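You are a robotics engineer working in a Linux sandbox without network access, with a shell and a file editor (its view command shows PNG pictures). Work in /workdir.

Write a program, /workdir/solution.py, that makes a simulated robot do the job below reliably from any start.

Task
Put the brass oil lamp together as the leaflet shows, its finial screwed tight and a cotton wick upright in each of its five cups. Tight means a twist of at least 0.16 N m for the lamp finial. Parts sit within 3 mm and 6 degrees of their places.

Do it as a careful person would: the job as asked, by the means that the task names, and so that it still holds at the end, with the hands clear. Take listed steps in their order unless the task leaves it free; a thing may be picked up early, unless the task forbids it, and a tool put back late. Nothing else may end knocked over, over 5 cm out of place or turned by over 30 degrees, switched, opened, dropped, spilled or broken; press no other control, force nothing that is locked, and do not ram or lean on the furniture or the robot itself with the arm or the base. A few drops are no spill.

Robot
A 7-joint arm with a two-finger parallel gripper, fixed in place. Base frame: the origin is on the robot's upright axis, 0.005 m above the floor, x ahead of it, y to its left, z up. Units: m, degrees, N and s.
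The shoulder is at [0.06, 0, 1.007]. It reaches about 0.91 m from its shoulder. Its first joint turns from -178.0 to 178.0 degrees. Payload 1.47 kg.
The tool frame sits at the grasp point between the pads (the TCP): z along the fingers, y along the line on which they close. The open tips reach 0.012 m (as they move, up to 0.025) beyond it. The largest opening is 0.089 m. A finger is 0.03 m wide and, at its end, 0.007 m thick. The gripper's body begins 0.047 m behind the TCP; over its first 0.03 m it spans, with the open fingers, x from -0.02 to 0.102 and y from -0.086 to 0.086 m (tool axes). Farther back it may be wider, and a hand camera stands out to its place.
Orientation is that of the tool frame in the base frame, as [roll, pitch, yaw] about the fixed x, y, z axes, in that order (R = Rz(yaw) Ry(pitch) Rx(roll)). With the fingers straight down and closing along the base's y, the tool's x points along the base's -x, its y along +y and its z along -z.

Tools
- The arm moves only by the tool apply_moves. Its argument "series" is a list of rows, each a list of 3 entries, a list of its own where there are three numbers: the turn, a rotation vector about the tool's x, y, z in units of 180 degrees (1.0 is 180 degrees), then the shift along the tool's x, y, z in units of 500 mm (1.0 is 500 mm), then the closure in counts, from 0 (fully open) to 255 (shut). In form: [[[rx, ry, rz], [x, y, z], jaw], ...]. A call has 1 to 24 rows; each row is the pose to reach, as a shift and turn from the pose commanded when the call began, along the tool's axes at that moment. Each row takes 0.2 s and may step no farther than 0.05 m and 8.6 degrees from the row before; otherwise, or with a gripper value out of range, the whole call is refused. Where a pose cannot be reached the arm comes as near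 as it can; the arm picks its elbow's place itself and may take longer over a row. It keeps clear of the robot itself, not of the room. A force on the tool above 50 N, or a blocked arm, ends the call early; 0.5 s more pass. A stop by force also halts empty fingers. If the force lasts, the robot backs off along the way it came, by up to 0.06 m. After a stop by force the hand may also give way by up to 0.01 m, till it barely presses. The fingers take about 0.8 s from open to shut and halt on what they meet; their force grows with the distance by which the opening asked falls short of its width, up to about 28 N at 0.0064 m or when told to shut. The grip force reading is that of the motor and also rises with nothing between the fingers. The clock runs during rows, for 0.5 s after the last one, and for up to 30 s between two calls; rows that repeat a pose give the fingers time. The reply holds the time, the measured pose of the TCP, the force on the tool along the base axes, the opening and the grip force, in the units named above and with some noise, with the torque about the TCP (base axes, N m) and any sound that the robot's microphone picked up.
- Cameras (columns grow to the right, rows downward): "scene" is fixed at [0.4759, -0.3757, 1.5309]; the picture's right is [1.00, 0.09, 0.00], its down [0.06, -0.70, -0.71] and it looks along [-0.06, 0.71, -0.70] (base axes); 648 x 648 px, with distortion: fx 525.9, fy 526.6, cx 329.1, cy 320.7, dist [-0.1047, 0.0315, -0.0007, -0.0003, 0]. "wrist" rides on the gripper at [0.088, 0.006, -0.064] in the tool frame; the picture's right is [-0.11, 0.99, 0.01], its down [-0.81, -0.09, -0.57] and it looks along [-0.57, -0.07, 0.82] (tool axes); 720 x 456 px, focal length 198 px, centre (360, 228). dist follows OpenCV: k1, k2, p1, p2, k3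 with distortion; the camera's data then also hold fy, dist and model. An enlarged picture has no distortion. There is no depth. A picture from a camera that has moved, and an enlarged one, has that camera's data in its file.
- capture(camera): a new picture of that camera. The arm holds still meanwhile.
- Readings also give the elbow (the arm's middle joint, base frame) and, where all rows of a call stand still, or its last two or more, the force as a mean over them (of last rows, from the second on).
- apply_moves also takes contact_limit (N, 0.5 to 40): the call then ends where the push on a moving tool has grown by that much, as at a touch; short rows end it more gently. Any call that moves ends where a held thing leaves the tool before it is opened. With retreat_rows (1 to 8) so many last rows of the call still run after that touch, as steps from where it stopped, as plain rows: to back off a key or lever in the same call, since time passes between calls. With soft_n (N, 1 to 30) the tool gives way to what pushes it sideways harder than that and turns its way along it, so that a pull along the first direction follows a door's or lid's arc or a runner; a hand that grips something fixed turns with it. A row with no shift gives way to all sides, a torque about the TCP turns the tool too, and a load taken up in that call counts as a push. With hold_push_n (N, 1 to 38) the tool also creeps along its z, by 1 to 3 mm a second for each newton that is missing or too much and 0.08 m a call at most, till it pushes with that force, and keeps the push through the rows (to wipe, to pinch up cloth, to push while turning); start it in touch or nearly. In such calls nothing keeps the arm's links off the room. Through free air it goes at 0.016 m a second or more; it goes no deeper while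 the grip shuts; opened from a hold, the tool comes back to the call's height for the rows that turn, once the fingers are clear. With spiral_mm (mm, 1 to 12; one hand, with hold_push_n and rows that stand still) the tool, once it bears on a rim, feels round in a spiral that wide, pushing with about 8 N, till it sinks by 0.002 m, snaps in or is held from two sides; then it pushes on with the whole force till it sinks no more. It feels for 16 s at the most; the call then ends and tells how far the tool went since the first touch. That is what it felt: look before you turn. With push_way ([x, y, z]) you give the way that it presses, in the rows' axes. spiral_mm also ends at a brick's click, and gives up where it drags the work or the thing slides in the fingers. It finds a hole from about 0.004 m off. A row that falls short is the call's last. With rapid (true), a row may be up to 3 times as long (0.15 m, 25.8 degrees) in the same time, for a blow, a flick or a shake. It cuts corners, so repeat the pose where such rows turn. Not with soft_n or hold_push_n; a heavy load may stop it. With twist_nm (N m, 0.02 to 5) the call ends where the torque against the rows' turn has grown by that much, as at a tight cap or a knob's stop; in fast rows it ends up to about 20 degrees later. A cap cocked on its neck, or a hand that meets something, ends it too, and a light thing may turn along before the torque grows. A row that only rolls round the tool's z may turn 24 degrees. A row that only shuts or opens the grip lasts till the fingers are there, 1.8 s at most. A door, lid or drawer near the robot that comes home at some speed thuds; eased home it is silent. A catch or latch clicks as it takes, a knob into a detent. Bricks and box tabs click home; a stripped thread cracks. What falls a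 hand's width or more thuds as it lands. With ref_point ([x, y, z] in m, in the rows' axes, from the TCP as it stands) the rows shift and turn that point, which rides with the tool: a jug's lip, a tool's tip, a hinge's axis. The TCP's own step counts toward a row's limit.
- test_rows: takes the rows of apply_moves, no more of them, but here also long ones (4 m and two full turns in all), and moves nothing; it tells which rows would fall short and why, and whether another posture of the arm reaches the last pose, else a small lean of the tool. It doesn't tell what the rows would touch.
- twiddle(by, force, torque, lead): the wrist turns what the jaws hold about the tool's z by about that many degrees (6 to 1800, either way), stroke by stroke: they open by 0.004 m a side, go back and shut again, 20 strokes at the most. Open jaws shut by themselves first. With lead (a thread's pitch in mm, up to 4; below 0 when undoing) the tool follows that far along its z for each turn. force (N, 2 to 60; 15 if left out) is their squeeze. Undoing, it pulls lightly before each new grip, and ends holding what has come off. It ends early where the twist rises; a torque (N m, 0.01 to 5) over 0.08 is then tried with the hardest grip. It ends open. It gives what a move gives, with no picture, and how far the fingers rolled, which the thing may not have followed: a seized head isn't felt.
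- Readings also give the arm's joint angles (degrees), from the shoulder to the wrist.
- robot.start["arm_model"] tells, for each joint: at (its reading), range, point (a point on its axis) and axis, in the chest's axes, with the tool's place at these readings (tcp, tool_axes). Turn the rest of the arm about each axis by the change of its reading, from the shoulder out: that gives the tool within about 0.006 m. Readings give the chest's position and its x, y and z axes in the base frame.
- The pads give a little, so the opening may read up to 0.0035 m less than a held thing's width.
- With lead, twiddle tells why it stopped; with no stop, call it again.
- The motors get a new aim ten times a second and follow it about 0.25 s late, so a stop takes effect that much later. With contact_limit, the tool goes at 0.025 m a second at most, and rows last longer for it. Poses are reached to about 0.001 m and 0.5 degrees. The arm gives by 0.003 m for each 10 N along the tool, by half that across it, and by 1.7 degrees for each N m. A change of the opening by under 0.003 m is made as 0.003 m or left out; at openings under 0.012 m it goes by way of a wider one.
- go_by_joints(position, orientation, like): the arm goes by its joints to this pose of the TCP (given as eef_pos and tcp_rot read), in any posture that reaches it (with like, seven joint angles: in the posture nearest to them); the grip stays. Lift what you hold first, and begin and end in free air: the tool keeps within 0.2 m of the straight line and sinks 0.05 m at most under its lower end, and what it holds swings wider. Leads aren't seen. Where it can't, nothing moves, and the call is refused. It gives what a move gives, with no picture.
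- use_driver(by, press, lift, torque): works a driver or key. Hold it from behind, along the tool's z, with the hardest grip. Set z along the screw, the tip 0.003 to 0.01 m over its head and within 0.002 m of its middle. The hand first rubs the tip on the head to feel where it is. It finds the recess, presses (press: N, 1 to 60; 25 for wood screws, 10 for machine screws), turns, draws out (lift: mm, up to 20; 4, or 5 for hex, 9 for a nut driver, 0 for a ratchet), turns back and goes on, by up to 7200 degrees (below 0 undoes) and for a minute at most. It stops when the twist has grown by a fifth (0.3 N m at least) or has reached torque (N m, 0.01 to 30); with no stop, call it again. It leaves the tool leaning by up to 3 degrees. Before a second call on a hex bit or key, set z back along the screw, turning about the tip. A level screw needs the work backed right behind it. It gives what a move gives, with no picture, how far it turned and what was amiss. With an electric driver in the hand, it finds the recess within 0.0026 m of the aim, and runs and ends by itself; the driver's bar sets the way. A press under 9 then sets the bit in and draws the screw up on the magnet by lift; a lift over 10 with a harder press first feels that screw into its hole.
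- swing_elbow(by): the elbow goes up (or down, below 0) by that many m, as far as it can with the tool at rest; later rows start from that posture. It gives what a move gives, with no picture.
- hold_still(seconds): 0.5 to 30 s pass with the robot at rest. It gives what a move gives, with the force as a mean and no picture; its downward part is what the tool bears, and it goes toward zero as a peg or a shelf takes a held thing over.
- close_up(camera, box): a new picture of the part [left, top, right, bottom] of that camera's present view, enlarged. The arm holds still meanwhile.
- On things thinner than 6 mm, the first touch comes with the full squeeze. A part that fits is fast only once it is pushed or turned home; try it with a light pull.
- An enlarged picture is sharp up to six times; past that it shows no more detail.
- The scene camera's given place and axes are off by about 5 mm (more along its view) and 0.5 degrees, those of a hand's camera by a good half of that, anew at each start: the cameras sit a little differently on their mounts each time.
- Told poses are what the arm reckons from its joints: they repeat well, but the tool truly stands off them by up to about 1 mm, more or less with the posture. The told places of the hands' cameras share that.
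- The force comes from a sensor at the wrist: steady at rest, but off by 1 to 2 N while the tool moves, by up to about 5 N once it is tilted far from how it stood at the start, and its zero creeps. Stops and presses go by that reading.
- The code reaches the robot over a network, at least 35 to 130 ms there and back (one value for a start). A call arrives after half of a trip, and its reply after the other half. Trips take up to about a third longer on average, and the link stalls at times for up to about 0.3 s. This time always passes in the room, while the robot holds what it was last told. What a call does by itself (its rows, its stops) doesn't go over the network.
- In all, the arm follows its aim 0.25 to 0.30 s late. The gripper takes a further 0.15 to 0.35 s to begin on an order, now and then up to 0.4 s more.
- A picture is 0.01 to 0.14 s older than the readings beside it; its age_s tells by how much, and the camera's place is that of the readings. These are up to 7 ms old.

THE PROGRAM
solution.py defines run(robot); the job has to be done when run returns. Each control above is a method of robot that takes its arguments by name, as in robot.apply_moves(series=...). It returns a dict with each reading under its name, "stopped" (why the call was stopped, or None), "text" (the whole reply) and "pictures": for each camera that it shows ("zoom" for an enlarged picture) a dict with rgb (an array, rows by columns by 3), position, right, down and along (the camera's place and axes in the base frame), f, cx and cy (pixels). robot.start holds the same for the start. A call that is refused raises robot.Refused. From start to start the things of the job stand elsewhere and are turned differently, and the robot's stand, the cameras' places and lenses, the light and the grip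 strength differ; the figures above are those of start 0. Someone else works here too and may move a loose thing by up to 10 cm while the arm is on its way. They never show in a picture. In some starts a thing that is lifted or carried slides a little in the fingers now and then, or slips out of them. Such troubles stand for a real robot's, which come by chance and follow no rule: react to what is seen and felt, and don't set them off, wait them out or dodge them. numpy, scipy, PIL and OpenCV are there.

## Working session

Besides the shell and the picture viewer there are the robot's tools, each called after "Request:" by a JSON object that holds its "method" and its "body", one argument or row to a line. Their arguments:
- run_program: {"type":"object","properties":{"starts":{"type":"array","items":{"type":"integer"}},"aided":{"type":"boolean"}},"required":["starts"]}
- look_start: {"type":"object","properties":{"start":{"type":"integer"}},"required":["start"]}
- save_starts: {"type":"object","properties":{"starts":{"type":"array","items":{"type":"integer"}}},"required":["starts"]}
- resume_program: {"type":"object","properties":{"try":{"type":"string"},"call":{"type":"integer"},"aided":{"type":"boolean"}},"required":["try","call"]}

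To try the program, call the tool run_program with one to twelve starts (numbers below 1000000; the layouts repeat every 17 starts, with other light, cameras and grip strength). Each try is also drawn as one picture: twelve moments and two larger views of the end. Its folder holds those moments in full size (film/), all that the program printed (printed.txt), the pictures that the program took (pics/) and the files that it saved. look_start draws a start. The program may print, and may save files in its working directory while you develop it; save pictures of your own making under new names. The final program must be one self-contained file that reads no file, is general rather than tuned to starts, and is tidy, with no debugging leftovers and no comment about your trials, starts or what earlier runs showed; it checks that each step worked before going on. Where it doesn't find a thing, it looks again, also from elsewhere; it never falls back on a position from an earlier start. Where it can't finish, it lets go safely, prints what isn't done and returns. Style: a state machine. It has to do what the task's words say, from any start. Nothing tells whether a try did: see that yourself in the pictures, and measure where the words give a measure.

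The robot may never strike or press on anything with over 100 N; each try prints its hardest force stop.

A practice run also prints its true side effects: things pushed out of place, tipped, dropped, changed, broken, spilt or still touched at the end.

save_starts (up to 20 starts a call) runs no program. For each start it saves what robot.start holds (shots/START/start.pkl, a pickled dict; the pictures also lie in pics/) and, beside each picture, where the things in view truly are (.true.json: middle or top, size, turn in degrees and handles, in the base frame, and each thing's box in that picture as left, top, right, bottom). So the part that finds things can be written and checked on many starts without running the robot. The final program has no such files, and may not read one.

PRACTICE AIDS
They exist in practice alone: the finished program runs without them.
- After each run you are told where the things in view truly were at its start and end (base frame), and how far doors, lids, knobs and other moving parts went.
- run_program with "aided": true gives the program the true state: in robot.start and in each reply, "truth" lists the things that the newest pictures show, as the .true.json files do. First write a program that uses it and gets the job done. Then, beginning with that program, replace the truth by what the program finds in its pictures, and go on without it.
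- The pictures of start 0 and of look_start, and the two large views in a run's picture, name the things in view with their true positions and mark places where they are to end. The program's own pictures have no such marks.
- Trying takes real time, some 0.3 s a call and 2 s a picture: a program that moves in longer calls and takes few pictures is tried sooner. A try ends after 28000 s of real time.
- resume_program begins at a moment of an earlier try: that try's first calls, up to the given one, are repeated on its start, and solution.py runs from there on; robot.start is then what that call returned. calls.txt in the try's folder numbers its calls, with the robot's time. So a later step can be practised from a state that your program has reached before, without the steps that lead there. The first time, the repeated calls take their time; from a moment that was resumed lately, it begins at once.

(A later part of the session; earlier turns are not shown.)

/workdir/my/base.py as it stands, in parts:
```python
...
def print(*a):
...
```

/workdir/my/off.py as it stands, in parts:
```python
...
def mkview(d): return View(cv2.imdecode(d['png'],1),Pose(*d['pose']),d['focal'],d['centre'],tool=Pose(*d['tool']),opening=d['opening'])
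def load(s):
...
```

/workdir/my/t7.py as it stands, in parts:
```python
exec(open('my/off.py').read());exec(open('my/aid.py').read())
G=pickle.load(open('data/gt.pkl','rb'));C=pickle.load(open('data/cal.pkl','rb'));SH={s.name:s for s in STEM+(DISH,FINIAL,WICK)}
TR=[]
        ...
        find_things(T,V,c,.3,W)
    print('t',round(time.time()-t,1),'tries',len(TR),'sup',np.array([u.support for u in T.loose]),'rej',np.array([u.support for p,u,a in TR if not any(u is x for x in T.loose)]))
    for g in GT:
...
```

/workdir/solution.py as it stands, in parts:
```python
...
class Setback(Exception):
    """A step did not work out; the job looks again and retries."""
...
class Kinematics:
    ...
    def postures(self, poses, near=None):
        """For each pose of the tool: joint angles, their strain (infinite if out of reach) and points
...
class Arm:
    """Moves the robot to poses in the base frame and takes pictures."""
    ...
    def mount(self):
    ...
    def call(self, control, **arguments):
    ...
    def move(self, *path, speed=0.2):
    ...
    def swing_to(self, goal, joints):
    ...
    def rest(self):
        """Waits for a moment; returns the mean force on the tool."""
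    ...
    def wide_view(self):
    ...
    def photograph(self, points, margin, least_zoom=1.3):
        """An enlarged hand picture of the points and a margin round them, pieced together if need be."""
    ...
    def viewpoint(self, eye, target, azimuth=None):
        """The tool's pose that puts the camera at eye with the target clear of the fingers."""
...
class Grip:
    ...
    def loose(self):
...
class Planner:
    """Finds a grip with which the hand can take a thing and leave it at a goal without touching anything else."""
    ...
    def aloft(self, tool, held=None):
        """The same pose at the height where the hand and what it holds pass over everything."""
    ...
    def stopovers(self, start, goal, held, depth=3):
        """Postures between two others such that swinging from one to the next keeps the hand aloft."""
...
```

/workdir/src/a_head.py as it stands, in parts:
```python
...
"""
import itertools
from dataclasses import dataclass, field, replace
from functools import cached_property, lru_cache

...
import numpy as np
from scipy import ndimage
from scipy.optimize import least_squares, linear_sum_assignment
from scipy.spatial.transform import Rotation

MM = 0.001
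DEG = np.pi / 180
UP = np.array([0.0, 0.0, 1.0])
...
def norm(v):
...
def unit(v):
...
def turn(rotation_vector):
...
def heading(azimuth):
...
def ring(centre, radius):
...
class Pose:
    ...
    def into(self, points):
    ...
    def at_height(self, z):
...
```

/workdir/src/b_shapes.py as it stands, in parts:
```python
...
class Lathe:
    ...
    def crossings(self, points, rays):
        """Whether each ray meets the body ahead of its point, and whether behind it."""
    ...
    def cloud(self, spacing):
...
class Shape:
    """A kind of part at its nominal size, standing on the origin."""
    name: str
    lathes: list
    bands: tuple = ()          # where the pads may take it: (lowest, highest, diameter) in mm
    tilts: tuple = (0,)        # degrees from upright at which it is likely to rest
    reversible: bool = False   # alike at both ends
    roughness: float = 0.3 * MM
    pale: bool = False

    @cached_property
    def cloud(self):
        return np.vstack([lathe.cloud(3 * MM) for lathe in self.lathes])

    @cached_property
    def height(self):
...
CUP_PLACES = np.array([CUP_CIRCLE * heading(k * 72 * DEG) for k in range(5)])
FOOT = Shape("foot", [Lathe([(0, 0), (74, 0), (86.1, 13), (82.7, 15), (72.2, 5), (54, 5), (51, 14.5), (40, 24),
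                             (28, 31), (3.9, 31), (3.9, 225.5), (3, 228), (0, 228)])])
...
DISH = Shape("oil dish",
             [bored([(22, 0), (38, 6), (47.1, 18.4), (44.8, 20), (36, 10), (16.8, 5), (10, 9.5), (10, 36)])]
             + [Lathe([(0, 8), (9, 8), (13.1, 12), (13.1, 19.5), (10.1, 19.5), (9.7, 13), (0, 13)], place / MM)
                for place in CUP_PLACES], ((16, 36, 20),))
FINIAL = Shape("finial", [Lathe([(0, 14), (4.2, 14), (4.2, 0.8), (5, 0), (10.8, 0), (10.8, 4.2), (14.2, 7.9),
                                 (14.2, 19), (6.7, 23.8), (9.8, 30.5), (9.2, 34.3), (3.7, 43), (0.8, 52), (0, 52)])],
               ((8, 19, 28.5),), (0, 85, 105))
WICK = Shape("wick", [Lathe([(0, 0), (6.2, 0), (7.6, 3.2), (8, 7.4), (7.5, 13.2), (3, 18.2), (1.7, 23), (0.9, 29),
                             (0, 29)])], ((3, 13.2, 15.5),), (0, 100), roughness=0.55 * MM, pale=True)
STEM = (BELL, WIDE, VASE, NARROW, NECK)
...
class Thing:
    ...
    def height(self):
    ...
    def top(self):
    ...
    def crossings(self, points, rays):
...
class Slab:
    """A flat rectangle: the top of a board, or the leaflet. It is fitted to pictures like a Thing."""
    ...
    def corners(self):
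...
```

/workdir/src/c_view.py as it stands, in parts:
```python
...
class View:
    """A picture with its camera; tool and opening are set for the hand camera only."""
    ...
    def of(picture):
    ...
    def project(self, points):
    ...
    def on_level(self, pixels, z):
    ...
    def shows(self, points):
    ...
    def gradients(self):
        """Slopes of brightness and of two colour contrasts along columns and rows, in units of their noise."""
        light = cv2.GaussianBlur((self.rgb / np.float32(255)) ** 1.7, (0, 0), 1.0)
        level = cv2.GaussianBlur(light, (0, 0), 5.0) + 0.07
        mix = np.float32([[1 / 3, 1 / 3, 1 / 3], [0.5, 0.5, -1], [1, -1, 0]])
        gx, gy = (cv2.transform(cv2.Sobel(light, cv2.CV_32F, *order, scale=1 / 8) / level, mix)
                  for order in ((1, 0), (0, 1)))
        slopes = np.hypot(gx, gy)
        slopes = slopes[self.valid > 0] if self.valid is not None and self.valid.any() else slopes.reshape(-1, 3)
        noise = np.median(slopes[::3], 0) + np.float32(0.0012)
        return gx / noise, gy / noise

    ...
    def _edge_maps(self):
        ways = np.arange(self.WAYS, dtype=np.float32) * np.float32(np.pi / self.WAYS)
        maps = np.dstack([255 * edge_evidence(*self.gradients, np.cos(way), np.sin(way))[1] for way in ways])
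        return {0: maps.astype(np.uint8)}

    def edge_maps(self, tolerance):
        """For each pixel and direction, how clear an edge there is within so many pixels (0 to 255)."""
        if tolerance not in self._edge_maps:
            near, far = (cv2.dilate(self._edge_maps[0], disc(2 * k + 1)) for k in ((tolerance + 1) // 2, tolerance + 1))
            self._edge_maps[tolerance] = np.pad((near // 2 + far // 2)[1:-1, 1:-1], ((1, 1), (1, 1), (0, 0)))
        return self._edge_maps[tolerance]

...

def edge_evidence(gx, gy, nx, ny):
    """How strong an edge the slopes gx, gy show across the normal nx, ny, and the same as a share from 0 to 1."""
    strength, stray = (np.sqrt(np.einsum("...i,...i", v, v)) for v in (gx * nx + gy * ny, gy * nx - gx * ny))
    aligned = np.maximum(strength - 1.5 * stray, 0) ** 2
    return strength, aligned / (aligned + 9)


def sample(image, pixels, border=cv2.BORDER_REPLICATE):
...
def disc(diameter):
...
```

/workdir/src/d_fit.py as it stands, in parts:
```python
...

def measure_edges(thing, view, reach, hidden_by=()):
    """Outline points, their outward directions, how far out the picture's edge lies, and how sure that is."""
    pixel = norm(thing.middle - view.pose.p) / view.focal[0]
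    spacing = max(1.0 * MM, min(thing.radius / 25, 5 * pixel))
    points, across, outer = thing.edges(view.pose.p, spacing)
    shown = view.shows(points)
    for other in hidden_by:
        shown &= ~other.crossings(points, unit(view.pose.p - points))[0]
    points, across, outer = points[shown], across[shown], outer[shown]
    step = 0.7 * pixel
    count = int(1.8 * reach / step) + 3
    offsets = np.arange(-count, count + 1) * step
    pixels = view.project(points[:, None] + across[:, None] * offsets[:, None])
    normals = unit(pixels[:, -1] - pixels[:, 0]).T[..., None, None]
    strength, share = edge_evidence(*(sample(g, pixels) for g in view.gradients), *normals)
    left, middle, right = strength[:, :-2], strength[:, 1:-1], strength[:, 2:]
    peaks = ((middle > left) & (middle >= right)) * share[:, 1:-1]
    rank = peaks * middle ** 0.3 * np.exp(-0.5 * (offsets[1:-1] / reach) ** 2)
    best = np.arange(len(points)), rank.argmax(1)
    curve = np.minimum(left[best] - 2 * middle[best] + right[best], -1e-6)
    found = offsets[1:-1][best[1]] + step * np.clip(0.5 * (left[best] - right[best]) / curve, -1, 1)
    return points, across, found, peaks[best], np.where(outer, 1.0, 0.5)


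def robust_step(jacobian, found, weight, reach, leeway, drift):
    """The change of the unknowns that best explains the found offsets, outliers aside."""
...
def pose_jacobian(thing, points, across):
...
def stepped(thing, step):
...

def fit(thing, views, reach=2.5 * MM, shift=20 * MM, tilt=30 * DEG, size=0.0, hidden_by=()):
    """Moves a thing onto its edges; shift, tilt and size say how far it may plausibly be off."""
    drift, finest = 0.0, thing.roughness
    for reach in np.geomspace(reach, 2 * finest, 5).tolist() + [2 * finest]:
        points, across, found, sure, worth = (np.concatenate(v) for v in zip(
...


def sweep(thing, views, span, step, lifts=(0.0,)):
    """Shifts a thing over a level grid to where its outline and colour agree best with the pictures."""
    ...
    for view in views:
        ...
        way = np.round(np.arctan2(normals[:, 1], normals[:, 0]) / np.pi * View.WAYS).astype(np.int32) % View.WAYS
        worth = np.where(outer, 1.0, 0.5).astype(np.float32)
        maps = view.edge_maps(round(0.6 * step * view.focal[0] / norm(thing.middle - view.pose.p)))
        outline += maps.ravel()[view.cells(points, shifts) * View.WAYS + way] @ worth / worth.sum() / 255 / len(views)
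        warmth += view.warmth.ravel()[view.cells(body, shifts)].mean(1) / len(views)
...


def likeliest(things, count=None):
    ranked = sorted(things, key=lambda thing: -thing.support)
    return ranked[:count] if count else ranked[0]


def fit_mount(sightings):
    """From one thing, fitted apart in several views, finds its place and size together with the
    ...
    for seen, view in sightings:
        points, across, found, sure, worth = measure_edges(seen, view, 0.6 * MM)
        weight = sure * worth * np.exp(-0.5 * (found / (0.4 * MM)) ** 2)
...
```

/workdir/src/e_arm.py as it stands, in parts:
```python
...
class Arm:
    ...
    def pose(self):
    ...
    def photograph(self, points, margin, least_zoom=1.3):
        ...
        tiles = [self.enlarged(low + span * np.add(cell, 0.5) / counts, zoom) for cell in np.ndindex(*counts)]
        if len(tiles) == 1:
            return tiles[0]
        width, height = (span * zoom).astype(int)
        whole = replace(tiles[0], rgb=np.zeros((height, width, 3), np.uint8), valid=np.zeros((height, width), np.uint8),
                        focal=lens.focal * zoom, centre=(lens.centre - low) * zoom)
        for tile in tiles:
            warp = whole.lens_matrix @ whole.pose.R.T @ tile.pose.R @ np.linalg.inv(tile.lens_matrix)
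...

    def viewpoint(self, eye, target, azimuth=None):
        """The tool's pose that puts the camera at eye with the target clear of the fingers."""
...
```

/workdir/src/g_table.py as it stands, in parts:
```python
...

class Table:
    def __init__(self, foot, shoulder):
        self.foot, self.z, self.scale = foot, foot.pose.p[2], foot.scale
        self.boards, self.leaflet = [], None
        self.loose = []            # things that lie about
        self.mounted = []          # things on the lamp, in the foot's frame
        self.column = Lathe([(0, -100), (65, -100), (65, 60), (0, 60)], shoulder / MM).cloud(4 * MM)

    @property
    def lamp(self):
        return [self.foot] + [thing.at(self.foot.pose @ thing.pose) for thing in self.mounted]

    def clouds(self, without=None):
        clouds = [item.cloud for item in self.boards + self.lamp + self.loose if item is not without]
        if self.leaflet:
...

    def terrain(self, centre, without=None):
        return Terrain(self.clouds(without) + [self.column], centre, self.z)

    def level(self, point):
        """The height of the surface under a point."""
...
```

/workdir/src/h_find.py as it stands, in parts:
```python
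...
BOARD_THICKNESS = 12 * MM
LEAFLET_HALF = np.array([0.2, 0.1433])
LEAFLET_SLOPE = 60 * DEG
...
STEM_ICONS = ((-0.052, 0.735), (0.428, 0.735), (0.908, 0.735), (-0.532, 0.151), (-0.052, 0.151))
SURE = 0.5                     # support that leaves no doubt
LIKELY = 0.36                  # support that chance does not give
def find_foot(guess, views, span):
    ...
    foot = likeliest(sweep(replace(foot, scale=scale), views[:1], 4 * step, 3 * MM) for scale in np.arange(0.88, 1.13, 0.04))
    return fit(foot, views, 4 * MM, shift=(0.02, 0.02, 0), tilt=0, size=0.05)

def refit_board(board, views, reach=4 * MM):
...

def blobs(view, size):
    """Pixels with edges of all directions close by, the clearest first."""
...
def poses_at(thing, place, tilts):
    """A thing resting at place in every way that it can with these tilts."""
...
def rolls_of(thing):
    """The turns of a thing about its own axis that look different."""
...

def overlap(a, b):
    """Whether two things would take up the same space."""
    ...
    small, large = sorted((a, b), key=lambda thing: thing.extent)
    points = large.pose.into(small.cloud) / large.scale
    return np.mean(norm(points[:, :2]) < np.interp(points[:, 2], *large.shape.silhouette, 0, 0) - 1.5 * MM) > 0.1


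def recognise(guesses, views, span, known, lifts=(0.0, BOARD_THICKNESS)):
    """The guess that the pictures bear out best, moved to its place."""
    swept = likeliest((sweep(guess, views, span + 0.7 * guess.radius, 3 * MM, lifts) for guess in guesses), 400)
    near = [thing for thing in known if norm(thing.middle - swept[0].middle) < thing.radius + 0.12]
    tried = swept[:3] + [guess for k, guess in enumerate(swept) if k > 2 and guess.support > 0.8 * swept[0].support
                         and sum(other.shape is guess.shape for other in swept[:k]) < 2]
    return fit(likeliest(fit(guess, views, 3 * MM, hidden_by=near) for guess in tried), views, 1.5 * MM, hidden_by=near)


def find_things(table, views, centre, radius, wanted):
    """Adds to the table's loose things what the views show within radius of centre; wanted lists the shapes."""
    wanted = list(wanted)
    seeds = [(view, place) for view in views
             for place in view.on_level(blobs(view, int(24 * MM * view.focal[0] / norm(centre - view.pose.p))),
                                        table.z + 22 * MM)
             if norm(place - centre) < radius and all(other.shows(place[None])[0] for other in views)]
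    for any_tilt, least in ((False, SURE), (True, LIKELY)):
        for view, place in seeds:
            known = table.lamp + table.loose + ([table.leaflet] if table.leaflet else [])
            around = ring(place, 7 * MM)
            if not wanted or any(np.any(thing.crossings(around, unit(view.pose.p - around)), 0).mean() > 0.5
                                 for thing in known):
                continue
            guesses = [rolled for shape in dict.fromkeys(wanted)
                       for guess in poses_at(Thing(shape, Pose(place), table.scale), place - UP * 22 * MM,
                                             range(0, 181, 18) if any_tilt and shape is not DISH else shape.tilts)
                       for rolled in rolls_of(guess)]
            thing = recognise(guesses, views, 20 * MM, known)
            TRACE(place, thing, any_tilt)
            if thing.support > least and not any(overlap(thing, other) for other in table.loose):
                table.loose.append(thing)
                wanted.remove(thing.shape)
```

View /workdir/my/a.png

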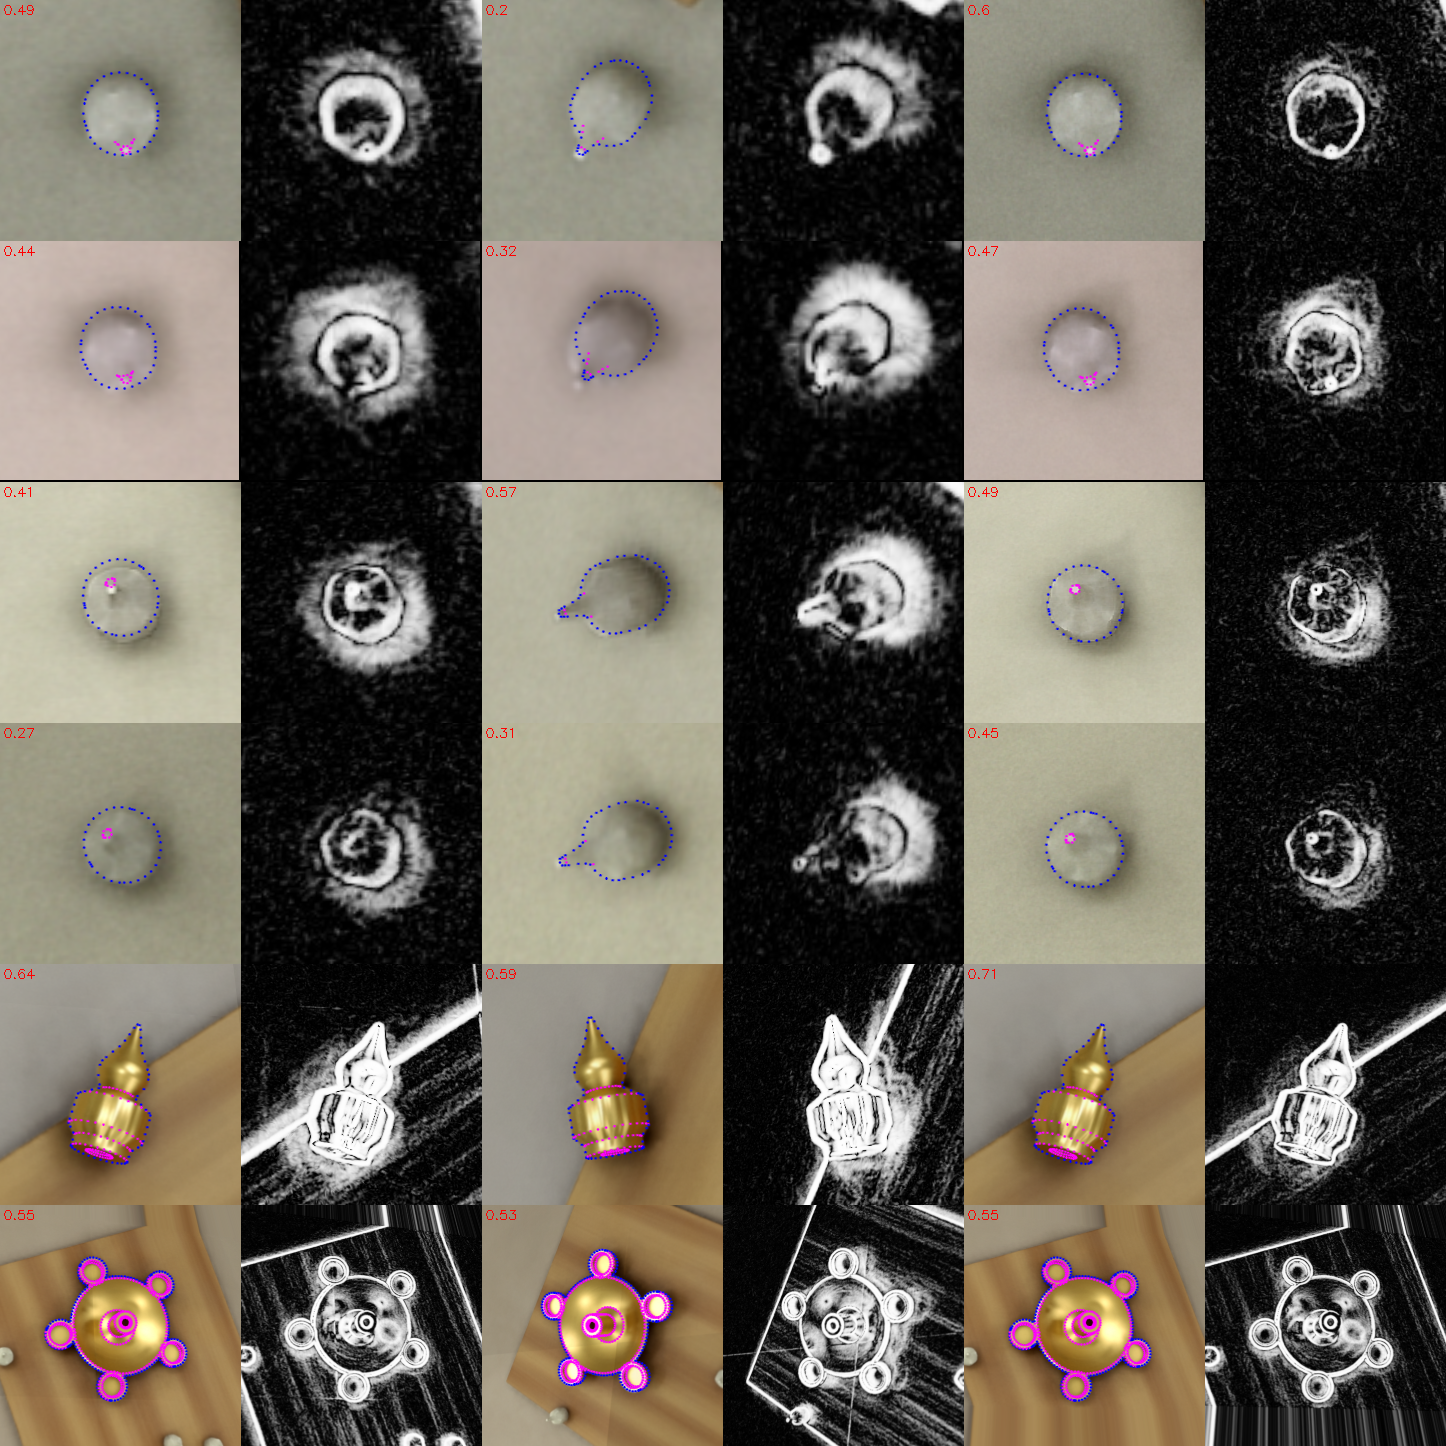

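```bash
cd /workdir && cat > my/ed.py <<'E'
def sub(f,a,b):
    f='/workdir/src/'+f;s=open(f).read();assert s.count(a)==1,(f,s.count(a),a);open(f,'w').write(s.replace(a,b))
def between(f,a,b,new):
    f='/workdir/src/'+f;s=open(f).read();i=s.index(a);j=s.index(b,i+1) if b else len(s);open(f,'w').write(s[:i]+new+s[j:])
E
python3 - <<'E'
exec(open('my/ed.py').read())
between('d_fit.py','def fit(','def sweep','''def fit(thing, views, reach=2.5 * MM, shift=20 * MM, tilt=30 * DEG, size=0.0, hidden_by=(), slack=0.002):
    """Moves a thing onto its edges. shift, tilt and size say how far it may plausibly be off,
    and slack by what angle the views may disagree."""
    drift, finest, slips = 0.0, thing.roughness, np.zeros((len(views), 3))
    slack = np.repeat([slack * norm(thing.middle - view.pose.p) * (len(views) > 1) for view in views], 3)
    for reach in np.geomspace(reach, 2 * finest, 5).tolist() + [2 * finest]:
        edges = [measure_edges(thing, view, reach, hidden_by, slip) for view, slip in zip(views, slips)]
        points, across, found, sure, worth = (np.concatenate(v) for v in zip(*edges))
        if len(points) < 15:
            return replace(thing, support=0.0)
        jacobian = pose_jacobian(thing, points, across)
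        leeway = np.full(jacobian.shape[1], size)
        leeway[:3], leeway[3:6] = shift, tilt
        jacobian = np.hstack([jacobian, block_diag(*(edge[1] for edge in edges))])
        step = robust_step(jacobian, found, sure * worth, reach, np.append(leeway, slack) + 1e-7, drift)
        thing, slips, drift = stepped(thing, step[:len(leeway)]), slips + step[len(leeway):].reshape(-1, 3), drift + step
    agreed = sure * np.exp(-0.5 * ((found - jacobian @ step) / finest) ** 2)
    return replace(thing, support=float(np.average(agreed, weights=worth)))


''')
sub('d_fit.py','reach, hidden_by=()):\n    """Outline','reach, hidden_by=(), slip=0.0):\n    """Outline')
sub('d_fit.py','view.project(points[:, None] + across','view.project(points[:, None] + slip + across')
sub('a_head.py','from scipy import ndimage\n','from scipy import ndimage\nfrom scipy.linalg import block_diag\n')
between('c_view.py','        gx, gy = (cv2.transform','        slopes = np.hypot','''        gx, gy = (cv2.transform(cv2.Sobel(light, cv2.CV_32F, *order, scale=1 / 8) / level, mix)
                  for order in ((1, 0), (0, 1)))
        gx, gy = gx - shading(gx), gy - shading(gy)
''')
sub('c_view.py','def edge_evidence','''def shading(slopes):
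    """The part of a picture's slopes that comes from soft shadows rather than from edges."""
    coarse = cv2.medianBlur(cv2.resize(slopes, None, fx=1 / 3, fy=1 / 3, interpolation=cv2.INTER_AREA), 5)
    return cv2.resize(coarse, slopes.shape[1::-1])


def edge_evidence''')
between('e_arm.py','        if len(tiles) == 1:','    def viewpoint','''        if len(tiles) == 1:
            return tiles[0]
        zoom = min(zoom, 4)
        return stitched(tiles, replace(tiles[0], focal=lens.focal * zoom, centre=(lens.centre - low) * zoom), span * zoom)

''')
sub('c_view.py','def shading(','''def stitched(tiles, camera, size):
    """One picture of that size for the camera, from overlapping ones that were taken at its place."""
    size = tuple(int(side) for side in size)
    rgb, valid, gains = np.zeros(size[::-1] + (3,), np.float32), np.zeros(size[::-1], np.uint8), []
    for tile in tiles:
        warp = camera.lens_matrix @ camera.pose.R.T @ tile.pose.R @ np.linalg.inv(tile.lens_matrix)
        covered = cv2.warpPerspective(np.full(tile.rgb.shape[:2], 255, np.uint8), warp, size) == 255
        part = cv2.warpPerspective(cv2.GaussianBlur(tile.rgb.astype(np.float32), (0, 0), 0.6), warp, size)
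        shared = covered & (valid > 0)
        gains.append(np.median((rgb[shared] + 1) / (part[shared] + 1), 0) if shared.any() else np.ones(3))
        rgb[covered], valid[covered] = part[covered] * gains[-1], 255
    return replace(camera, rgb=cv2.convertScaleAbs(rgb / np.percentile(gains, 75, 0)), valid=valid)


def shading(''')
E
sed -i "s/'rej',np.array(\[u.support for p,u,a in TR if not any(u is x for x in T.loose)\]))/'rej',np.sort([u.support for p,u,a in TR if not any(norm(u.middle-g.middle)<.008 for g in GT)])[-3:])/" my/t7.py
cat > my/par.sh <<'E'
#!/bin/bash
export OMP_NUM_THREADS=1 OPENBLAS_NUM_THREADS=1
f=$1;shift;a=("$@");n=${#a[@]};h=$(((n+1)/2))
python3 $f ${a[@]:0:$h} > /tmp/o1 2>&1 &
python3 $f ${a[@]:$h} > /tmp/o2 2>&1
wait;cat /tmp/o1 /tmp/o2
E
chmod +x my/par.sh; my/par.sh my/t7.py $(seq 0 17)
```

```text
0 boards [0.73 2.7  0.72 2.  ] 0.2 t 49.6 tries 92 sup [0.54 0.69 0.8  0.64 0.74 0.71 0.77 0.82 0.78 0.5  0.39] rej [0.28 0.37 0.39]
   MISS oil dish 0 [('oil dish', 0.3, 0), ('oil dish', 0.32, 0), ('oil dish', 0.3, 0), ('oil dish', 0.32, 0)]
   TILT wick 0 15 15 0.39
1 boards [0.92 1.9  0.8  1.5 ] 0.2 t 2.5 tries 13 sup [0.64 0.62 0.73 0.69 0.73 0.79 0.66 0.83 0.84 0.76 0.8  0.78] rej [0.06]
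2 boards [0.92 2.1  0.75 4.  ] 0.2 t 6.3 tries 50 sup [0.53 0.74 0.72 0.74 0.74 0.78 0.69 0.85 0.82 0.8  0.51 0.87] rej [0.31 0.31 0.31]
   MISS wick 0 [('wick', 0.39, 4), ('wick', 0.39, 4)]
3 boards [0.95 1.   0.89 1.5 ] 0.2 t 5.4 tries 47 sup [0.59 0.85 0.87 0.76 0.83 0.73 0.72 0.89 0.85 0.85 0.62 0.67] rej [0.32 0.32 0.32]
4 boards [0.91 2.2  0.76 2.  ] 0.2 t 4.1 tries 15 sup [0.59 0.84 0.66 0.75 0.84 0.73 0.73 0.77 0.68 0.69 0.83 0.8 ] rej [0.07 0.21]
   MISS wick 0 []
5 boards [0.91 3.6  0.8  1.1 ] 0.2 t 5.2 tries 51 sup [0.7  0.76 0.87 0.87 0.85 0.83 0.72 0.9  0.8  0.86 0.8  0.86] rej [0.26 0.92 0.95]
6 boards [0.85 2.3  0.8  2.8 ] 0.2 t 6.2 tries 50 sup [0.63 0.75 0.67 0.74 0.8  0.82 0.65 0.83 0.71 0.73 0.48 0.36] rej [0.29 0.29 0.36]
   MISS wick 0 [('wick', 0.34, 3), ('wick', 0.35, 5)]
   FALSE wick 0.3609164784970641 [423.91 113.14 746.06] 76.46477839319992
7 boards [0.86 2.6  0.8  1.9 ] 0.2 t 11.6 tries 69 sup [0.76 0.64 0.78 0.74 0.8  0.5  0.69 0.8  0.85 0.62 0.58 0.57] rej [0.35 0.42 0.57]
   MISS wick 0 [('wick', 0.45, 1)]
   FALSE wick 0.56642023400504 [684.6  -93.24 751.6 ] 82.53123754255817
8 boards [0.83 2.9  0.71 4.  ] 0.2 t 13.3 tries 85 sup [0.65 0.73 0.69 0.75 0.7  0.49 0.65 0.84 0.79 0.69 0.53 0.82] rej [0.29 0.31 0.53]
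   MISS wick 0 [('wick', 0.31, 5), ('wick', 0.24, 10)]
   MISS wick 0 [('wick', 0.34, 4), ('wick', 0.35, 9)]
   FALSE wick 0.5317939067386749 [601.02 356.69 746.42] 89.12256807697254
9 boards [0.88 4.3  0.84 3.5 ] 0.2 t 5.4 tries 37 sup [0.6  0.52 0.76 0.69 0.69 0.69 0.62 0.77 0.72 0.77 0.64 0.59] rej [0.29 0.36 0.59]
   MISS wick 0 [('wick', 0.43, 4)]
   FALSE wick 0.5918138725213964 [559.39  47.27 753.76] 173.70670807532417
10 boards [0.86 2.3  0.79 3.5 ] 0.2 t 3.5 tries 12 sup [0.56 0.76 0.82 0.81 0.87 0.84 0.71 0.76 0.85 0.8  0.79 0.75] rej []
11 boards [0.85 2.2  0.78 1.2 ] 0.2 t 14.4 tries 43 sup [0.51 0.75 0.67 0.81 0.79 0.86 0.87 0.83 0.74 0.8  0.81 0.67] rej [0.18 0.26 0.41]
12 boards [0.9  1.7  0.87 2.5 ] 0.2 t 24.6 tries 55 sup [0.54 0.74 0.59 0.7  0.76 0.7  0.71 0.78 0.72 0.75 0.74 0.39] rej [0.17 0.17 0.47]
13 boards [0.81 2.6  0.79 2.4 ] 0.2 t 32.9 tries 60 sup [0.66 0.74 0.83 0.74 0.77 0.73 0.82 0.84 0.86 0.86 0.59 0.41] rej [0.11 0.15 0.23]
14 boards [0.93 4.9  0.84 1.3 ] 0.2 t 7.3 tries 58 sup [0.62 0.7  0.8  0.69 0.83 0.83 0.67 0.79 0.75 0.86 0.8  0.37] rej [0.34 0.34 0.37]
   MISS wick 0 [('wick', 0.47, 5), ('wick', 0.47, 5)]
   FALSE wick 0.36501641890710806 [ 135.71 -356.37  749.39] 115.27280893051426
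15 boards [0.79 2.7  0.75 3.4 ] 0.2 t 5.5 tries 38 sup [0.62 0.68 0.71 0.63 0.72 0.72 0.64 0.84 0.79 0.75 0.76 0.5 ] rej [0.28 0.5  0.5 ]
   MISS wick 0 [('wick', 0.36, 9), ('wick', 0.39, 1), ('wick', 0.34, 14)]
   FALSE wick 0.5021832683709101 [640.3  -53.05 740.72] 92.38222388680013
16 boards [0.86 3.2  0.8  4.7 ] 0.2 t 12.5 tries 28 sup [0.56 0.75 0.68 0.75 0.83 0.85 0.78 0.85 0.65 0.76 0.77 0.68] rej [0.13 0.16 0.35]
17 boards [0.79 1.3  0.78 2.7 ] 0.2 t 32.8 tries 58 sup [0.64 0.8  0.84 0.84 0.75 0.77 0.82 0.84 0.89 0.71 0.65 0.45] rej [0.17 0.18 0.22]
```

```bash
cd /workdir && python3 - <<'E'
exec(open('my/ed.py').read())
sub('h_find.py','''def blobs(''','''def find_leaflet(table, view, place, facing):
    """The leaflet, if it stands within 0.3 m of place and is turned about toward that azimuth."""
    middle = np.append(place[:2], table.z + 3 * MM + LEAFLET_HALF[1] * np.sin(LEAFLET_SLOPE))
    guesses = (Slab(Pose(middle, turn(UP * (facing + yaw)) @ turn([LEAFLET_SLOPE, 0, 0])), LEAFLET_HALF,
                    LEAFLET_RULING, pale=True) for yaw in np.arange(40, 141, 4) * DEG)
    guesses = likeliest((sweep(guess, [view], 0.3, 6 * MM) for guess in guesses), 4)
    leaflet = likeliest(refit_leaflet(refit_leaflet(guess, [view], 10 * MM), [view]) for guess in guesses)
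    return leaflet if leaflet.support > LIKELY else None


def refit_leaflet(leaflet, views, reach=4 * MM):
    return fit(leaflet, views, reach, shift=(0.03, 0.03, MM), tilt=(0, 0, 0.3), size=0.01)


def outline_widths(mask):
    """The widths of a figure at even steps from top to bottom, as shares of its height."""
    widths = mask.sum(1)[mask.any(1)]
    return np.interp(np.linspace(0.03, 0.97, 24), np.linspace(0, 1, len(widths)), widths) / len(widths)


def read_stem_order(leaflet, view):
    """The stem's parts in the order of the leaflet's icons, or None if these aren't clear."""
    x, y = np.meshgrid(np.linspace(-1, 1, 240), np.linspace(1, -1, 240))
    icons, drawings = [], []
    for icon in STEM_ICONS:
        window = view.project(leaflet.points(icon + np.dstack([x, y]) * 14 * MM / leaflet.half))
        red, _, blue = cv2.split(cv2.GaussianBlur(sample(view.rgb, window).astype(np.float32), (0, 0), 1.5))
        yellow = red - blue
        labels, _ = ndimage.label(yellow > np.percentile(yellow, [30, 95]).mean())
        if not labels.any():
            return None
        icons.append(outline_widths(ndimage.binary_fill_holes(labels == np.bincount(labels[labels > 0]).argmax())))
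    for shape in STEM:
        heights, radii = shape.silhouette / 0.06
        drawings.append(outline_widths((np.hypot(x[..., None], 2 * y[..., None] - 3 ** 0.5 * heights) < radii).any(2)))
    mismatch = ((np.array(icons)[:, None] - drawings) ** 2).mean(2)
    steps, parts = linear_sum_assignment(mismatch)
    TRACE("icons", mismatch)
    return [STEM[part] for part in parts] if mismatch[steps, parts].max() < 0.03 else None


def blobs(''')
sub('h_find.py','points = large.pose.into(small.cloud) / large.scale','points = large.pose.into(small.cloud + 0.3 * (small.middle - small.cloud)) / large.scale')
sub('h_find.py',', 0, 0) - 1.5 * MM) > 0.1',', 0, 0)) > 0.1')
between('g_table.py','    @property\n    def ceiling','    def terrain','''    @property
    def ceiling(self):
        leaflet = self.leaflet.corners[:, 2].max() if self.leaflet else self.z + 0.29
        return max(leaflet, *(thing.top[2] for thing in self.lamp))

''')
E
cat > my/v1.py <<'E'
exec(open('my/off.py').read());C=pickle.load(open('data/cal.pkl','rb'))
def TRACE(*a): print(a[1]*1000)
for s in (0,2,3,4):
    D=pickle.load(open(f'runs/023_start{s}/o.pkl','rb'));err=Pose(*C[s][:2]);V=[mkview(d) for t,d in D['views']];V=[replace(v,pose=v.pose@err) for v in V]
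    T=Table(Thing(FOOT,Pose(C[s][2]),C[s][3]),np.array([.06,0,1.]));F=C[s][2];b=np.arctan2(F[1],F[0]-.06);t=time.time()
    L=find_leaflet(T,V[0],F+.3*heading(b),b+np.pi);L2=refit_leaflet(L,[V[0],V[2]]);print(L.support,L.middle*1000,L.half*1000,L2.support,L2.middle*1000,L2.half*1000,D['leaf'],time.time()-t)
    L3=refit_leaflet(L2,[V[1]]);print(L3.support,[x.name for x in read_stem_order(L3,V[1])])
E
python3 my/v1.py
```

```text
0.46850565276592077 [541.73 559.93 861.39] [203.57 145.75] 0.4687877146042638 [540.92 560.47 861.7 ] [203.51 145.71] {'name': 'oil lamp leaflet', 'centre': [0.554, 0.575, 0.862], 'size': [0.402, 0.184, 0.254], 'yaw': -44.0, 'tilt': 0, 'foot_top_z': [0.735, 0.989]} 0.27286553382873535
[[  3.67 358.51  83.86 201.86 123.49]
 [214.48  11.46 553.19   4.63 501.89]
 [119.48 724.26   0.38 478.01  37.32]
 [152.58  39.85 426.51   3.21 375.7 ]
 [179.11 723.34  35.67 478.6    2.87]]
0.8145873404037696 ['bell', 'wide collar', 'vase', 'narrow collar', 'neck']
0.5737063304275286 [732.46  17.17 869.13] [203.47 145.83] 0.5577185506595459 [732.74  17.92 869.33] [203.3  145.65] {'name': 'oil lamp leaflet', 'centre': [0.751, 0.018, 0.869], 'size': [0.403, 0.185, 0.255], 'yaw': -92.0, 'tilt': 0, 'foot_top_z': [0.742, 0.996]} 0.2734336853027344
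[[  2.57 344.97  89.63 192.1  127.86]
 [208.91  12.68 544.25   3.78 494.13]
 [122.42 730.43   0.36 482.85  37.84]
 [160.81  32.69 447.79   1.75 394.85]
 [172.42 707.23  34.84 465.88   1.55]]
0.8848760356669607 ['bell', 'wide collar', 'vase', 'narrow collar', 'neck']
0.6407508357456085 [502.28 527.62 877.47] [207.07 150.94] 0.6419615539846175 [501.93 527.91 877.61] [207.05 150.9 ] {'name': 'oil lamp leaflet', 'centre': [0.518, 0.537, 0.88], 'size': [0.417, 0.191, 0.263], 'yaw': -48.0, 'tilt': 0, 'foot_top_z': [0.748, 1.011]} 0.2976410388946533
[[  5.11 360.08  80.07 202.08 119.62]
 [205.61  15.39 532.81   3.7  474.22]
 [123.38 731.87   0.4  483.99  38.61]
 [163.88  33.4  450.35   2.79 390.95]
 [190.52 742.14  41.04 495.07   5.03]]
0.8158969731477936 ['bell', 'wide collar', 'vase', 'narrow collar', 'neck']
0.6482329737111141 [733.59  43.28 862.74] [201.09 144.06] 0.642750331599737 [733.28  43.35 862.72] [200.94 143.99] {'name': 'oil lamp leaflet', 'centre': [0.752, 0.045, 0.862], 'size': [0.4, 0.184, 0.253], 'yaw': -86.0, 'tilt': 0, 'foot_top_z': [0.736, 0.989]} 0.2807600498199463
[[  4.39 357.3   81.92 200.43 121.55]
 [204.52  16.32 528.54   3.42 476.48]
 [123.58 733.69   0.44 485.67  38.99]
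 [134.73  53.1  389.14   5.67 341.9 ]
 [187.91 739.03  38.64 492.12   3.79]]
0.9034948961391079 ['bell', 'wide collar', 'vase', 'narrow collar', 'neck']
```

```bash
cd /workdir && python3 - <<'E'
exec(open('my/ed.py').read())
sub('h_find.py','''        drawings.append(outline_widths((np.hypot(x[..., None], 2 * y[..., None] - 3 ** 0.5 * heights) < radii).any(2)))
''','''        depths = (y[..., None] - heights * np.cos(ICON_ELEVATION)) / np.sin(ICON_ELEVATION)
        drawings.append(outline_widths((np.hypot(x[..., None], depths) < radii).any(2)))
''')
sub('h_find.py','SURE = ','ICON_ELEVATION = 32 * DEG\nSURE = ')
between('c_view.py','        ways = np.arange(self.WAYS','    def edge_maps','''        maps = []
        for way in np.arange(self.WAYS, dtype=np.float32) * np.float32(np.pi / self.WAYS):
            strength, share = edge_evidence(*self.gradients, np.cos(way), np.sin(way))
            beside = np.round(1.2 * np.array([np.sin(way), np.cos(way)])).astype(int)
            crest = strength >= np.maximum(np.roll(strength, beside, (0, 1)), np.roll(strength, -beside, (0, 1)))
            maps.append((255 * share * crest).astype(np.uint8))
        return {-1: np.dstack(maps)}

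''')
between('c_view.py','            near, far = (cv2.dilate','            self._edge_maps[tol','''            near, far = (cv2.dilate(self._edge_maps[-1], disc(2 * k + 1)) for k in ((tolerance + 1) // 2, tolerance + 1))
''')
sub('d_fit.py','''    points, across, outer = points[shown], across[shown], outer[shown]
''','''    worth = np.where(outer, 1.0, 0.5)
    points, across, worth, whole = points[shown], across[shown], worth[shown], worth.sum(keepdims=True)
''')
sub('d_fit.py','peaks[best], np.where(outer, 1.0, 0.5)','peaks[best], worth, whole')
sub('d_fit.py','points, across, found, sure, worth = (np.conc','points, across, found, sure, worth, whole = (np.conc')
sub('d_fit.py','points, across, found, sure, worth = measure_edges(seen','points, across, found, sure, worth, _ = measure_edges(seen')
sub('d_fit.py','float(np.average(agreed, weights=worth))','float(agreed @ worth / max(worth.sum(), in_sight * whole.sum()))')
sub('d_fit.py','''hidden_by=(), slack=0.002):
    """Moves a thing onto its edges. shift, tilt and size say how far it may plausibly be off,
    and slack by what angle the views may disagree."""''','''hidden_by=(), slack=0.002, in_sight=0.0):
    """Moves a thing onto its edges. shift, tilt and size say how far it may plausibly be off, slack by
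    what angle the views may disagree, and in_sight what share of it has to show for full support."""''')
between('h_find.py','def recognise',None,'''def recognise(guesses, views, span, known, lifts=(0.0, BOARD_THICKNESS)):
    """The guess that the pictures bear out best, moved to its place."""
    swept = likeliest((sweep(guess, views, span + 0.7 * guess.radius, 3 * MM, lifts) for guess in guesses), len(guesses))
    near = [thing for thing in known if norm(thing.middle - swept[0].middle) < thing.radius + 0.12]
    tried = swept[:3] + [guess for k, guess in enumerate(swept) if k > 2 and guess.support > 0.8 * swept[0].support
                         and sum(other.shape is guess.shape for other in swept[:k]) < 2]
    best = likeliest(fit(sweep(guess, views, 3 * MM, MM, np.arange(-6, 7, 2) * MM), views, hidden_by=near, in_sight=0.5)
                     for guess in tried)
    return fit(best, views, 1.5 * MM, hidden_by=near, in_sight=0.5)


@dataclass(eq=False)
class Spot:
    """A place where one of two views shows something, and what that seems to be."""
    place: np.ndarray
    view: View
    views: list
    thing: Thing = None

    @property
    def support(self):
        return self.thing.support if self.thing else 0.0

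    def explained_by(self, things):
        around = ring(self.place, 7 * MM)
        return any(np.any(thing.crossings(around, unit(self.view.pose.p - around)), 0).mean() > 0.5 for thing in things)


def find_spots(table, views, centre, radius):
    return [Spot(place, view, views) for view in views
            for place in view.on_level(blobs(view, int(24 * MM * view.focal[0] / norm(centre - view.pose.p))),
                                       table.z + 22 * MM)
            if norm(place - centre) < radius and all(other.shows(place[None])[0] for other in views)]


def name_spots(table, spots, wanted):
    """Adds the wanted shapes to the table's loose things as far as they are at the spots. Plain
    cases are settled first; odd poses and faint outlines count only for what is then still missing."""
    wanted = list(wanted)

    def examine(spot, any_tilt):
        known = table.lamp + table.loose + [table.leaflet]
        if wanted and not spot.explained_by(known):
            place = np.append(spot.place[:2], table.z)
            guesses = [rolled for shape in dict.fromkeys(wanted)
                       for guess in poses_at(Thing(shape, Pose(place), table.scale), place,
                                             range(18, shape.most_tilt + 1, 18) if any_tilt else shape.tilts)
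                       for rolled in rolls_of(guess)]
            thing = recognise(guesses, spot.views, 20 * MM, known)
            TRACE(spot.place, thing, any_tilt)
            if table.could_hold(thing) and (not spot.thing or spot.thing.shape not in wanted
                                            or thing.support > 1.15 * spot.support):
                spot.thing = thing

    def settle(spot, least):
        if spot.support > least and spot.thing.shape in wanted and table.could_hold(spot.thing):
            table.loose.append(spot.thing)
            wanted.remove(spot.thing.shape)

    for any_tilt in (False, True):
        for spot in likeliest(spots, len(spots)):
            examine(spot, any_tilt)
            settle(spot, SURE)
    for spot in likeliest(spots, len(spots)):
        settle(spot, LIKELY)


''')
s=open('src/h_find.py').read();i=s.index('def overlap');j=s.index('def recognise');ov=s[i:j];open('src/h_find.py','w').write(s[:i]+s[j:])
sub('g_table.py','class Table:',ov+'class Table:')
sub('g_table.py','    def level(','''    def could_hold(self, thing):
        """Whether a thing can be there: not afloat, not in the leaflet's stand and not in another thing."""
        forward = unit(self.leaflet.pose.R[:, 2] * [1, 1, 0])
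        offset = thing.middle - self.leaflet.points([0, -1])
        in_stand = abs(offset @ self.leaflet.pose.R[:, 0]) < self.leaflet.half[0] + 6 * MM and offset @ forward < 6 * MM
        return (not in_stand and -7 * MM < thing.cloud[:, 2].min() - self.z < 20 * MM
                and not any(overlap(thing, other) for other in self.loose + self.phantoms))

    def level(''')
sub('g_table.py','        self.mounted = []','        self.phantoms = []         # things that a closer look did not confirm\n        self.mounted = []')
sub('d_fit.py','return ranked[:count] if count else ranked[0]','return ranked[0] if count is None else ranked[:count]')
sub('b_shapes.py','    reversible: bool','    most_tilt: int = 180\n    reversible: bool')
sub('b_shapes.py','((16, 36, 20),))','((16, 36, 20),), most_tilt=18)')
sub('b_shapes.py','(0, 85, 105))','(0, 85, 105), 126)')
sub('b_shapes.py','(0, 100), rough','(0, 100), 126, rough')
E
cat > src/i_scout.py <<'E'
# ---------------------------------------------------------------- getting about and looking

ROUGH_TABLE_HEIGHT = 0.74      # of an ordinary table; it only aims the first look
PARTS = STEM + (DISH, FINIAL) + (WICK,) * len(CUP_PLACES)


class Mover:
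    """Takes the hand, and what it holds, from place to place over the top of everything."""

    def __init__(self, arm, table):
        self.arm, self.planner = arm, Planner(arm.model, table)
        self.held = None           # the thing in the fingers, in the tool frame

    def rise(self):
        above = self.planner.aloft(self.arm.aim, self.held)
        if above.p[2] > self.arm.aim.p[2] + 2 * MM:
            self.arm.move(above)

    def travel(self, tool, joints=None):
        arm = self.arm
        if joints is None:
            (joints,), (strain,), _ = arm.model.postures([tool])
            if strain == np.inf:
                raise Setback("a pose is out of reach")
        self.rise()
        route = self.held and self.planner.route(arm.aim, arm.joints, tool, joints, self.held)
        if route:
            arm.move(*route[1:])
            return
        for stopover in self.planner.stopovers(arm.joints, joints, self.held):
            arm.swing_to(arm.model.forward(stopover)[0], stopover)
        arm.swing_to(tool, joints)

    def look_from(self, eye, target, azimuth=None):
        tool = self.arm.viewpoint(eye, target, azimuth)
        self.travel(tool.at_height(max(tool.p[2], self.planner.aloft(tool, self.held).p[2])))
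        self.arm.rest()


class Scout:
    """Looks round with the empty hand and keeps the table up to date."""

    def __init__(self, mover, table):
        self.mover, self.arm, self.model, self.table = mover, mover.arm, mover.arm.model, table

    def axes_at(self, point):
        """The level directions away from the shoulder and to the left of that."""
        bearing = self.model.bearing(point)
        return heading(bearing), heading(bearing + 90 * DEG)

    def overviews(self):
        """Wide pictures of the table: the scene camera's, then the hand's from ever other places."""
        yield View.of(self.arm.call("capture", camera="scene")["pictures"]["scene"])
        for bearing in np.radians([20, -20, 60, -60]):
            eye = Pose(self.model.shoulder + 0.48 * heading(bearing)).at_height(self.table.z + 0.55).p
            self.mover.look_from(eye, eye - UP)
            yield self.arm.wide_view()

    def sight_foot(self, guess, offset, azimuth):
        """Looks at the foot from that offset; returns (foot, view) pairs, none if it isn't seen."""
        base = guess.pose.p
        self.mover.look_from(base + offset, base + 0.1 * UP, self.model.bearing(base) + azimuth)
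        views = [self.arm.photograph(ring(base, guess.radius), 0.035), self.arm.photograph(guess.top, 0.04)]
        foot = fit(find_foot(guess, views, 0.04), views, 1.5 * MM, tilt=0.01, slack=0)
        TRACE("foot", foot, views)
        return [(foot, view) for view in views] if foot.support > LIKELY else []

    def measure_foot(self):
        """Finds the foot; from four sides it gives the table's height, the parts' size and the camera's mount."""
        for view in self.overviews():
            foot = find_foot(Thing(FOOT, Pose(view.on_level(view.centre, self.table.z)), 1.0), [view], 0.5)
            if foot.support < 0.2:
                continue
            out, left = self.axes_at(foot.middle)
            sightings = []
            for offset, azimuth in ((0.46 * UP - 0.06 * out, 0), (0.38 * UP + 0.2 * left, 90),
                                    (0.42 * UP + 0.16 * left, -90), (0.38 * UP - 0.2 * left, -90)):
                sightings += self.sight_foot(sightings[0][0] if sightings else foot, offset, azimuth * DEG)
            if len(sightings) >= 6:
                self.table.foot, self.arm.mount_error = fit_mount(sightings)
                return
        raise Setback("the lamp's foot isn't to be seen")

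    def read_leaflet(self):
        """Finds the leaflet and returns the stem's parts in its order."""
        base = self.table.foot.pose.p
        for aside in np.radians([0, 35, -35, 70, -70]):
            azimuth = self.model.bearing(base) + aside
            place = base + 0.3 * heading(azimuth)
            self.mover.look_from(base + 0.52 * UP, place + 0.08 * UP, azimuth)
            leaflet = find_leaflet(self.table, self.arm.wide_view(), place, azimuth + np.pi)
            if leaflet:
                view = self.arm.photograph(leaflet.corners, 0.01, least_zoom=4)
                self.table.leaflet = refit_leaflet(leaflet, [view])
                TRACE("leaflet", self.table.leaflet, [view])
                order = read_stem_order(self.table.leaflet, view)
                if order:
                    return order
        raise Setback("the leaflet can't be read")

    def find_boards(self):
        base = self.table.foot.pose.p
        out, left = self.axes_at(base)
        for aside in (0, 0.2, -0.2):
            if len(self.table.boards) < 2:
                self.mover.look_from(base + aside * left + 0.56 * UP - 0.04 * out, base + aside * left)
                self.table.boards += find_boards(self.table, self.arm.wide_view())

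    def two_views(self, centre, radius, height=0.42, base=0.26):
        """Sharp pictures of a circle round centre from two sides."""
        out, left = self.axes_at(centre)
        reach = self.model.reach(centre)
        eyes = [centre + (np.clip(reach, 0.42, 0.58) - reach) * out + side * base * left + height * UP
                for side in (0.5, -0.5)]
        views = []
        for eye in sorted(eyes, key=lambda eye: norm(eye - self.arm.pose.p)):
            self.mover.look_from(eye, centre)
            views.append(self.arm.photograph(ring(centre, radius), 0.01, least_zoom=5))
        return views

    def survey(self, centres, radius):
        """Takes stock anew of the loose things round these places."""
        table, spots = self.table, []
        for centre in sorted(centres, key=lambda centre: norm(centre - self.arm.pose.p)):
            centre = np.append(centre[:2], table.z)
            views = self.two_views(centre, radius)
            TRACE("pano", (centre, radius), views)
            table.boards = [refit_board(board, views) if norm(board.corners - centre).max() < radius else board
                            for board in table.boards]
            table.loose = [thing for thing in table.loose if norm(thing.middle - centre) > radius - thing.extent]
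            spots += find_spots(table, views, centre, radius)
        name_spots(table, spots, self.missing())

    def missing(self):
        listed = Counter(thing.shape for thing in self.table.loose + self.table.mounted)
        return list((Counter(PARTS) - listed).elements())


E
python3 - <<'E'
exec(open('/workdir/my/ed.py').read())
sub('a_head.py','import itertools\n','import itertools\nfrom collections import Counter\n')
sub('g_table.py','        self.foot, self.z, self.scale = foot, foot.pose.p[2], foot.scale\n        self.boards, self.leaflet = [], None\n','        self.foot, self.boards, self.leaflet = foot, [], None\n')
sub('g_table.py','    @property\n    def lamp','''    @property
    def z(self):
        return self.foot.pose.p[2]

    @property
    def scale(self):
        return self.foot.scale

    @property
    def lamp''')
sub('h_find.py','shift=(0.02, 0.02, 0), tilt=0, size=0.05)','shift=(0.02, 0.02, 0), tilt=0, size=0.05, slack=0)')
E
cat > my/trace.py <<'E'
import pickle,time
LOG=open('log.txt','w');NP=[0];T0=time.time()
np.set_printoptions(precision=2,suppress=True,linewidth=200)
def log(*a): print(*[round(float(x),3) if isinstance(x,(float,np.floating)) else x for x in a],file=LOG,flush=True)
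def pk(t):
    if isinstance(t,Thing): return ('T',t.shape.name,t.pose.p,t.pose.R,t.scale,t.support)
    if isinstance(t,Slab): return ('S',t.pose.p,t.pose.R,t.half,t.ruling,t.pale,t.support)
    if isinstance(t,View): return dict(png=cv2.imencode('.png',t.rgb)[1],pose=(t.pose.p,t.pose.R),focal=t.focal,centre=t.centre,tool=(t.tool.p,t.tool.R),opening=t.opening,valid=None if t.valid is None else cv2.imencode('.png',t.valid)[1])
    if isinstance(t,list): return [pk(x) for x in t]
    return t
def desc(t):
    if isinstance(t,Thing): return f'{t.shape.name}@{(t.middle*1000).round(1)} tilt {t.tilt/DEG:.1f} s {t.scale:.3f} sup {t.support:.2f}'
    if isinstance(t,Slab): return f'slab@{(t.middle*1000).round(1)} {(t.half*1000).round(1)} sup {t.support:.2f}'
    if isinstance(t,list): return ' | '.join(str(desc(x)) for x in t)
    return t
def TRACE(tag,what=None,views=()):
    if not isinstance(tag,str): return
    if tag=='icons': what=np.diag(what)*1000
    if views:
        NP[0]+=1;pickle.dump(dict(tag=tag,what=pk(what),views=pk(list(views))),open(f'd{NP[0]:03d}_{tag}.pkl','wb'))
    log(f'[{time.time()-T0:.0f}s]',NP[0] if views else '',tag,desc(what))
def store(T,arm,name='state.pkl'):
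    pickle.dump(dict(err=(arm.mount_error.p,arm.mount_error.R),foot=pk(T.foot),loose=pk(T.loose),mounted=pk(T.mounted),boards=pk(T.boards),leaflet=pk(T.leaflet),truth=arm.robot.start.get('truth')),open(name,'wb'))
E
cat > my/exp4.py <<'E'
def run(robot):
    arm=Arm(robot);T=Table(Thing(FOOT,Pose(UP*ROUGH_TABLE_HEIGHT),1.),arm.model.shoulder);m=Mover(arm,T);sc=Scout(m,T)
    sc.measure_foot();tr=robot.start['truth'][0];log('FOOT',(T.foot.middle-tr['centre'])*1000,T.scale/(tr['size'][2]/.228))
    log([s.name for s in sc.read_leaflet()]);sc.find_boards();TRACE('boards',T.boards)
    sc.survey([b.middle for b in T.boards],.3);TRACE('loose',T.loose);log('MISSING',[s.name for s in sc.missing()]);store(T,arm)
E
cat src/*.py my/trace.py my/exp4.py > solution.py; python3 -c "import solution"; rm -f log.txt
```

```text
(no output)
```

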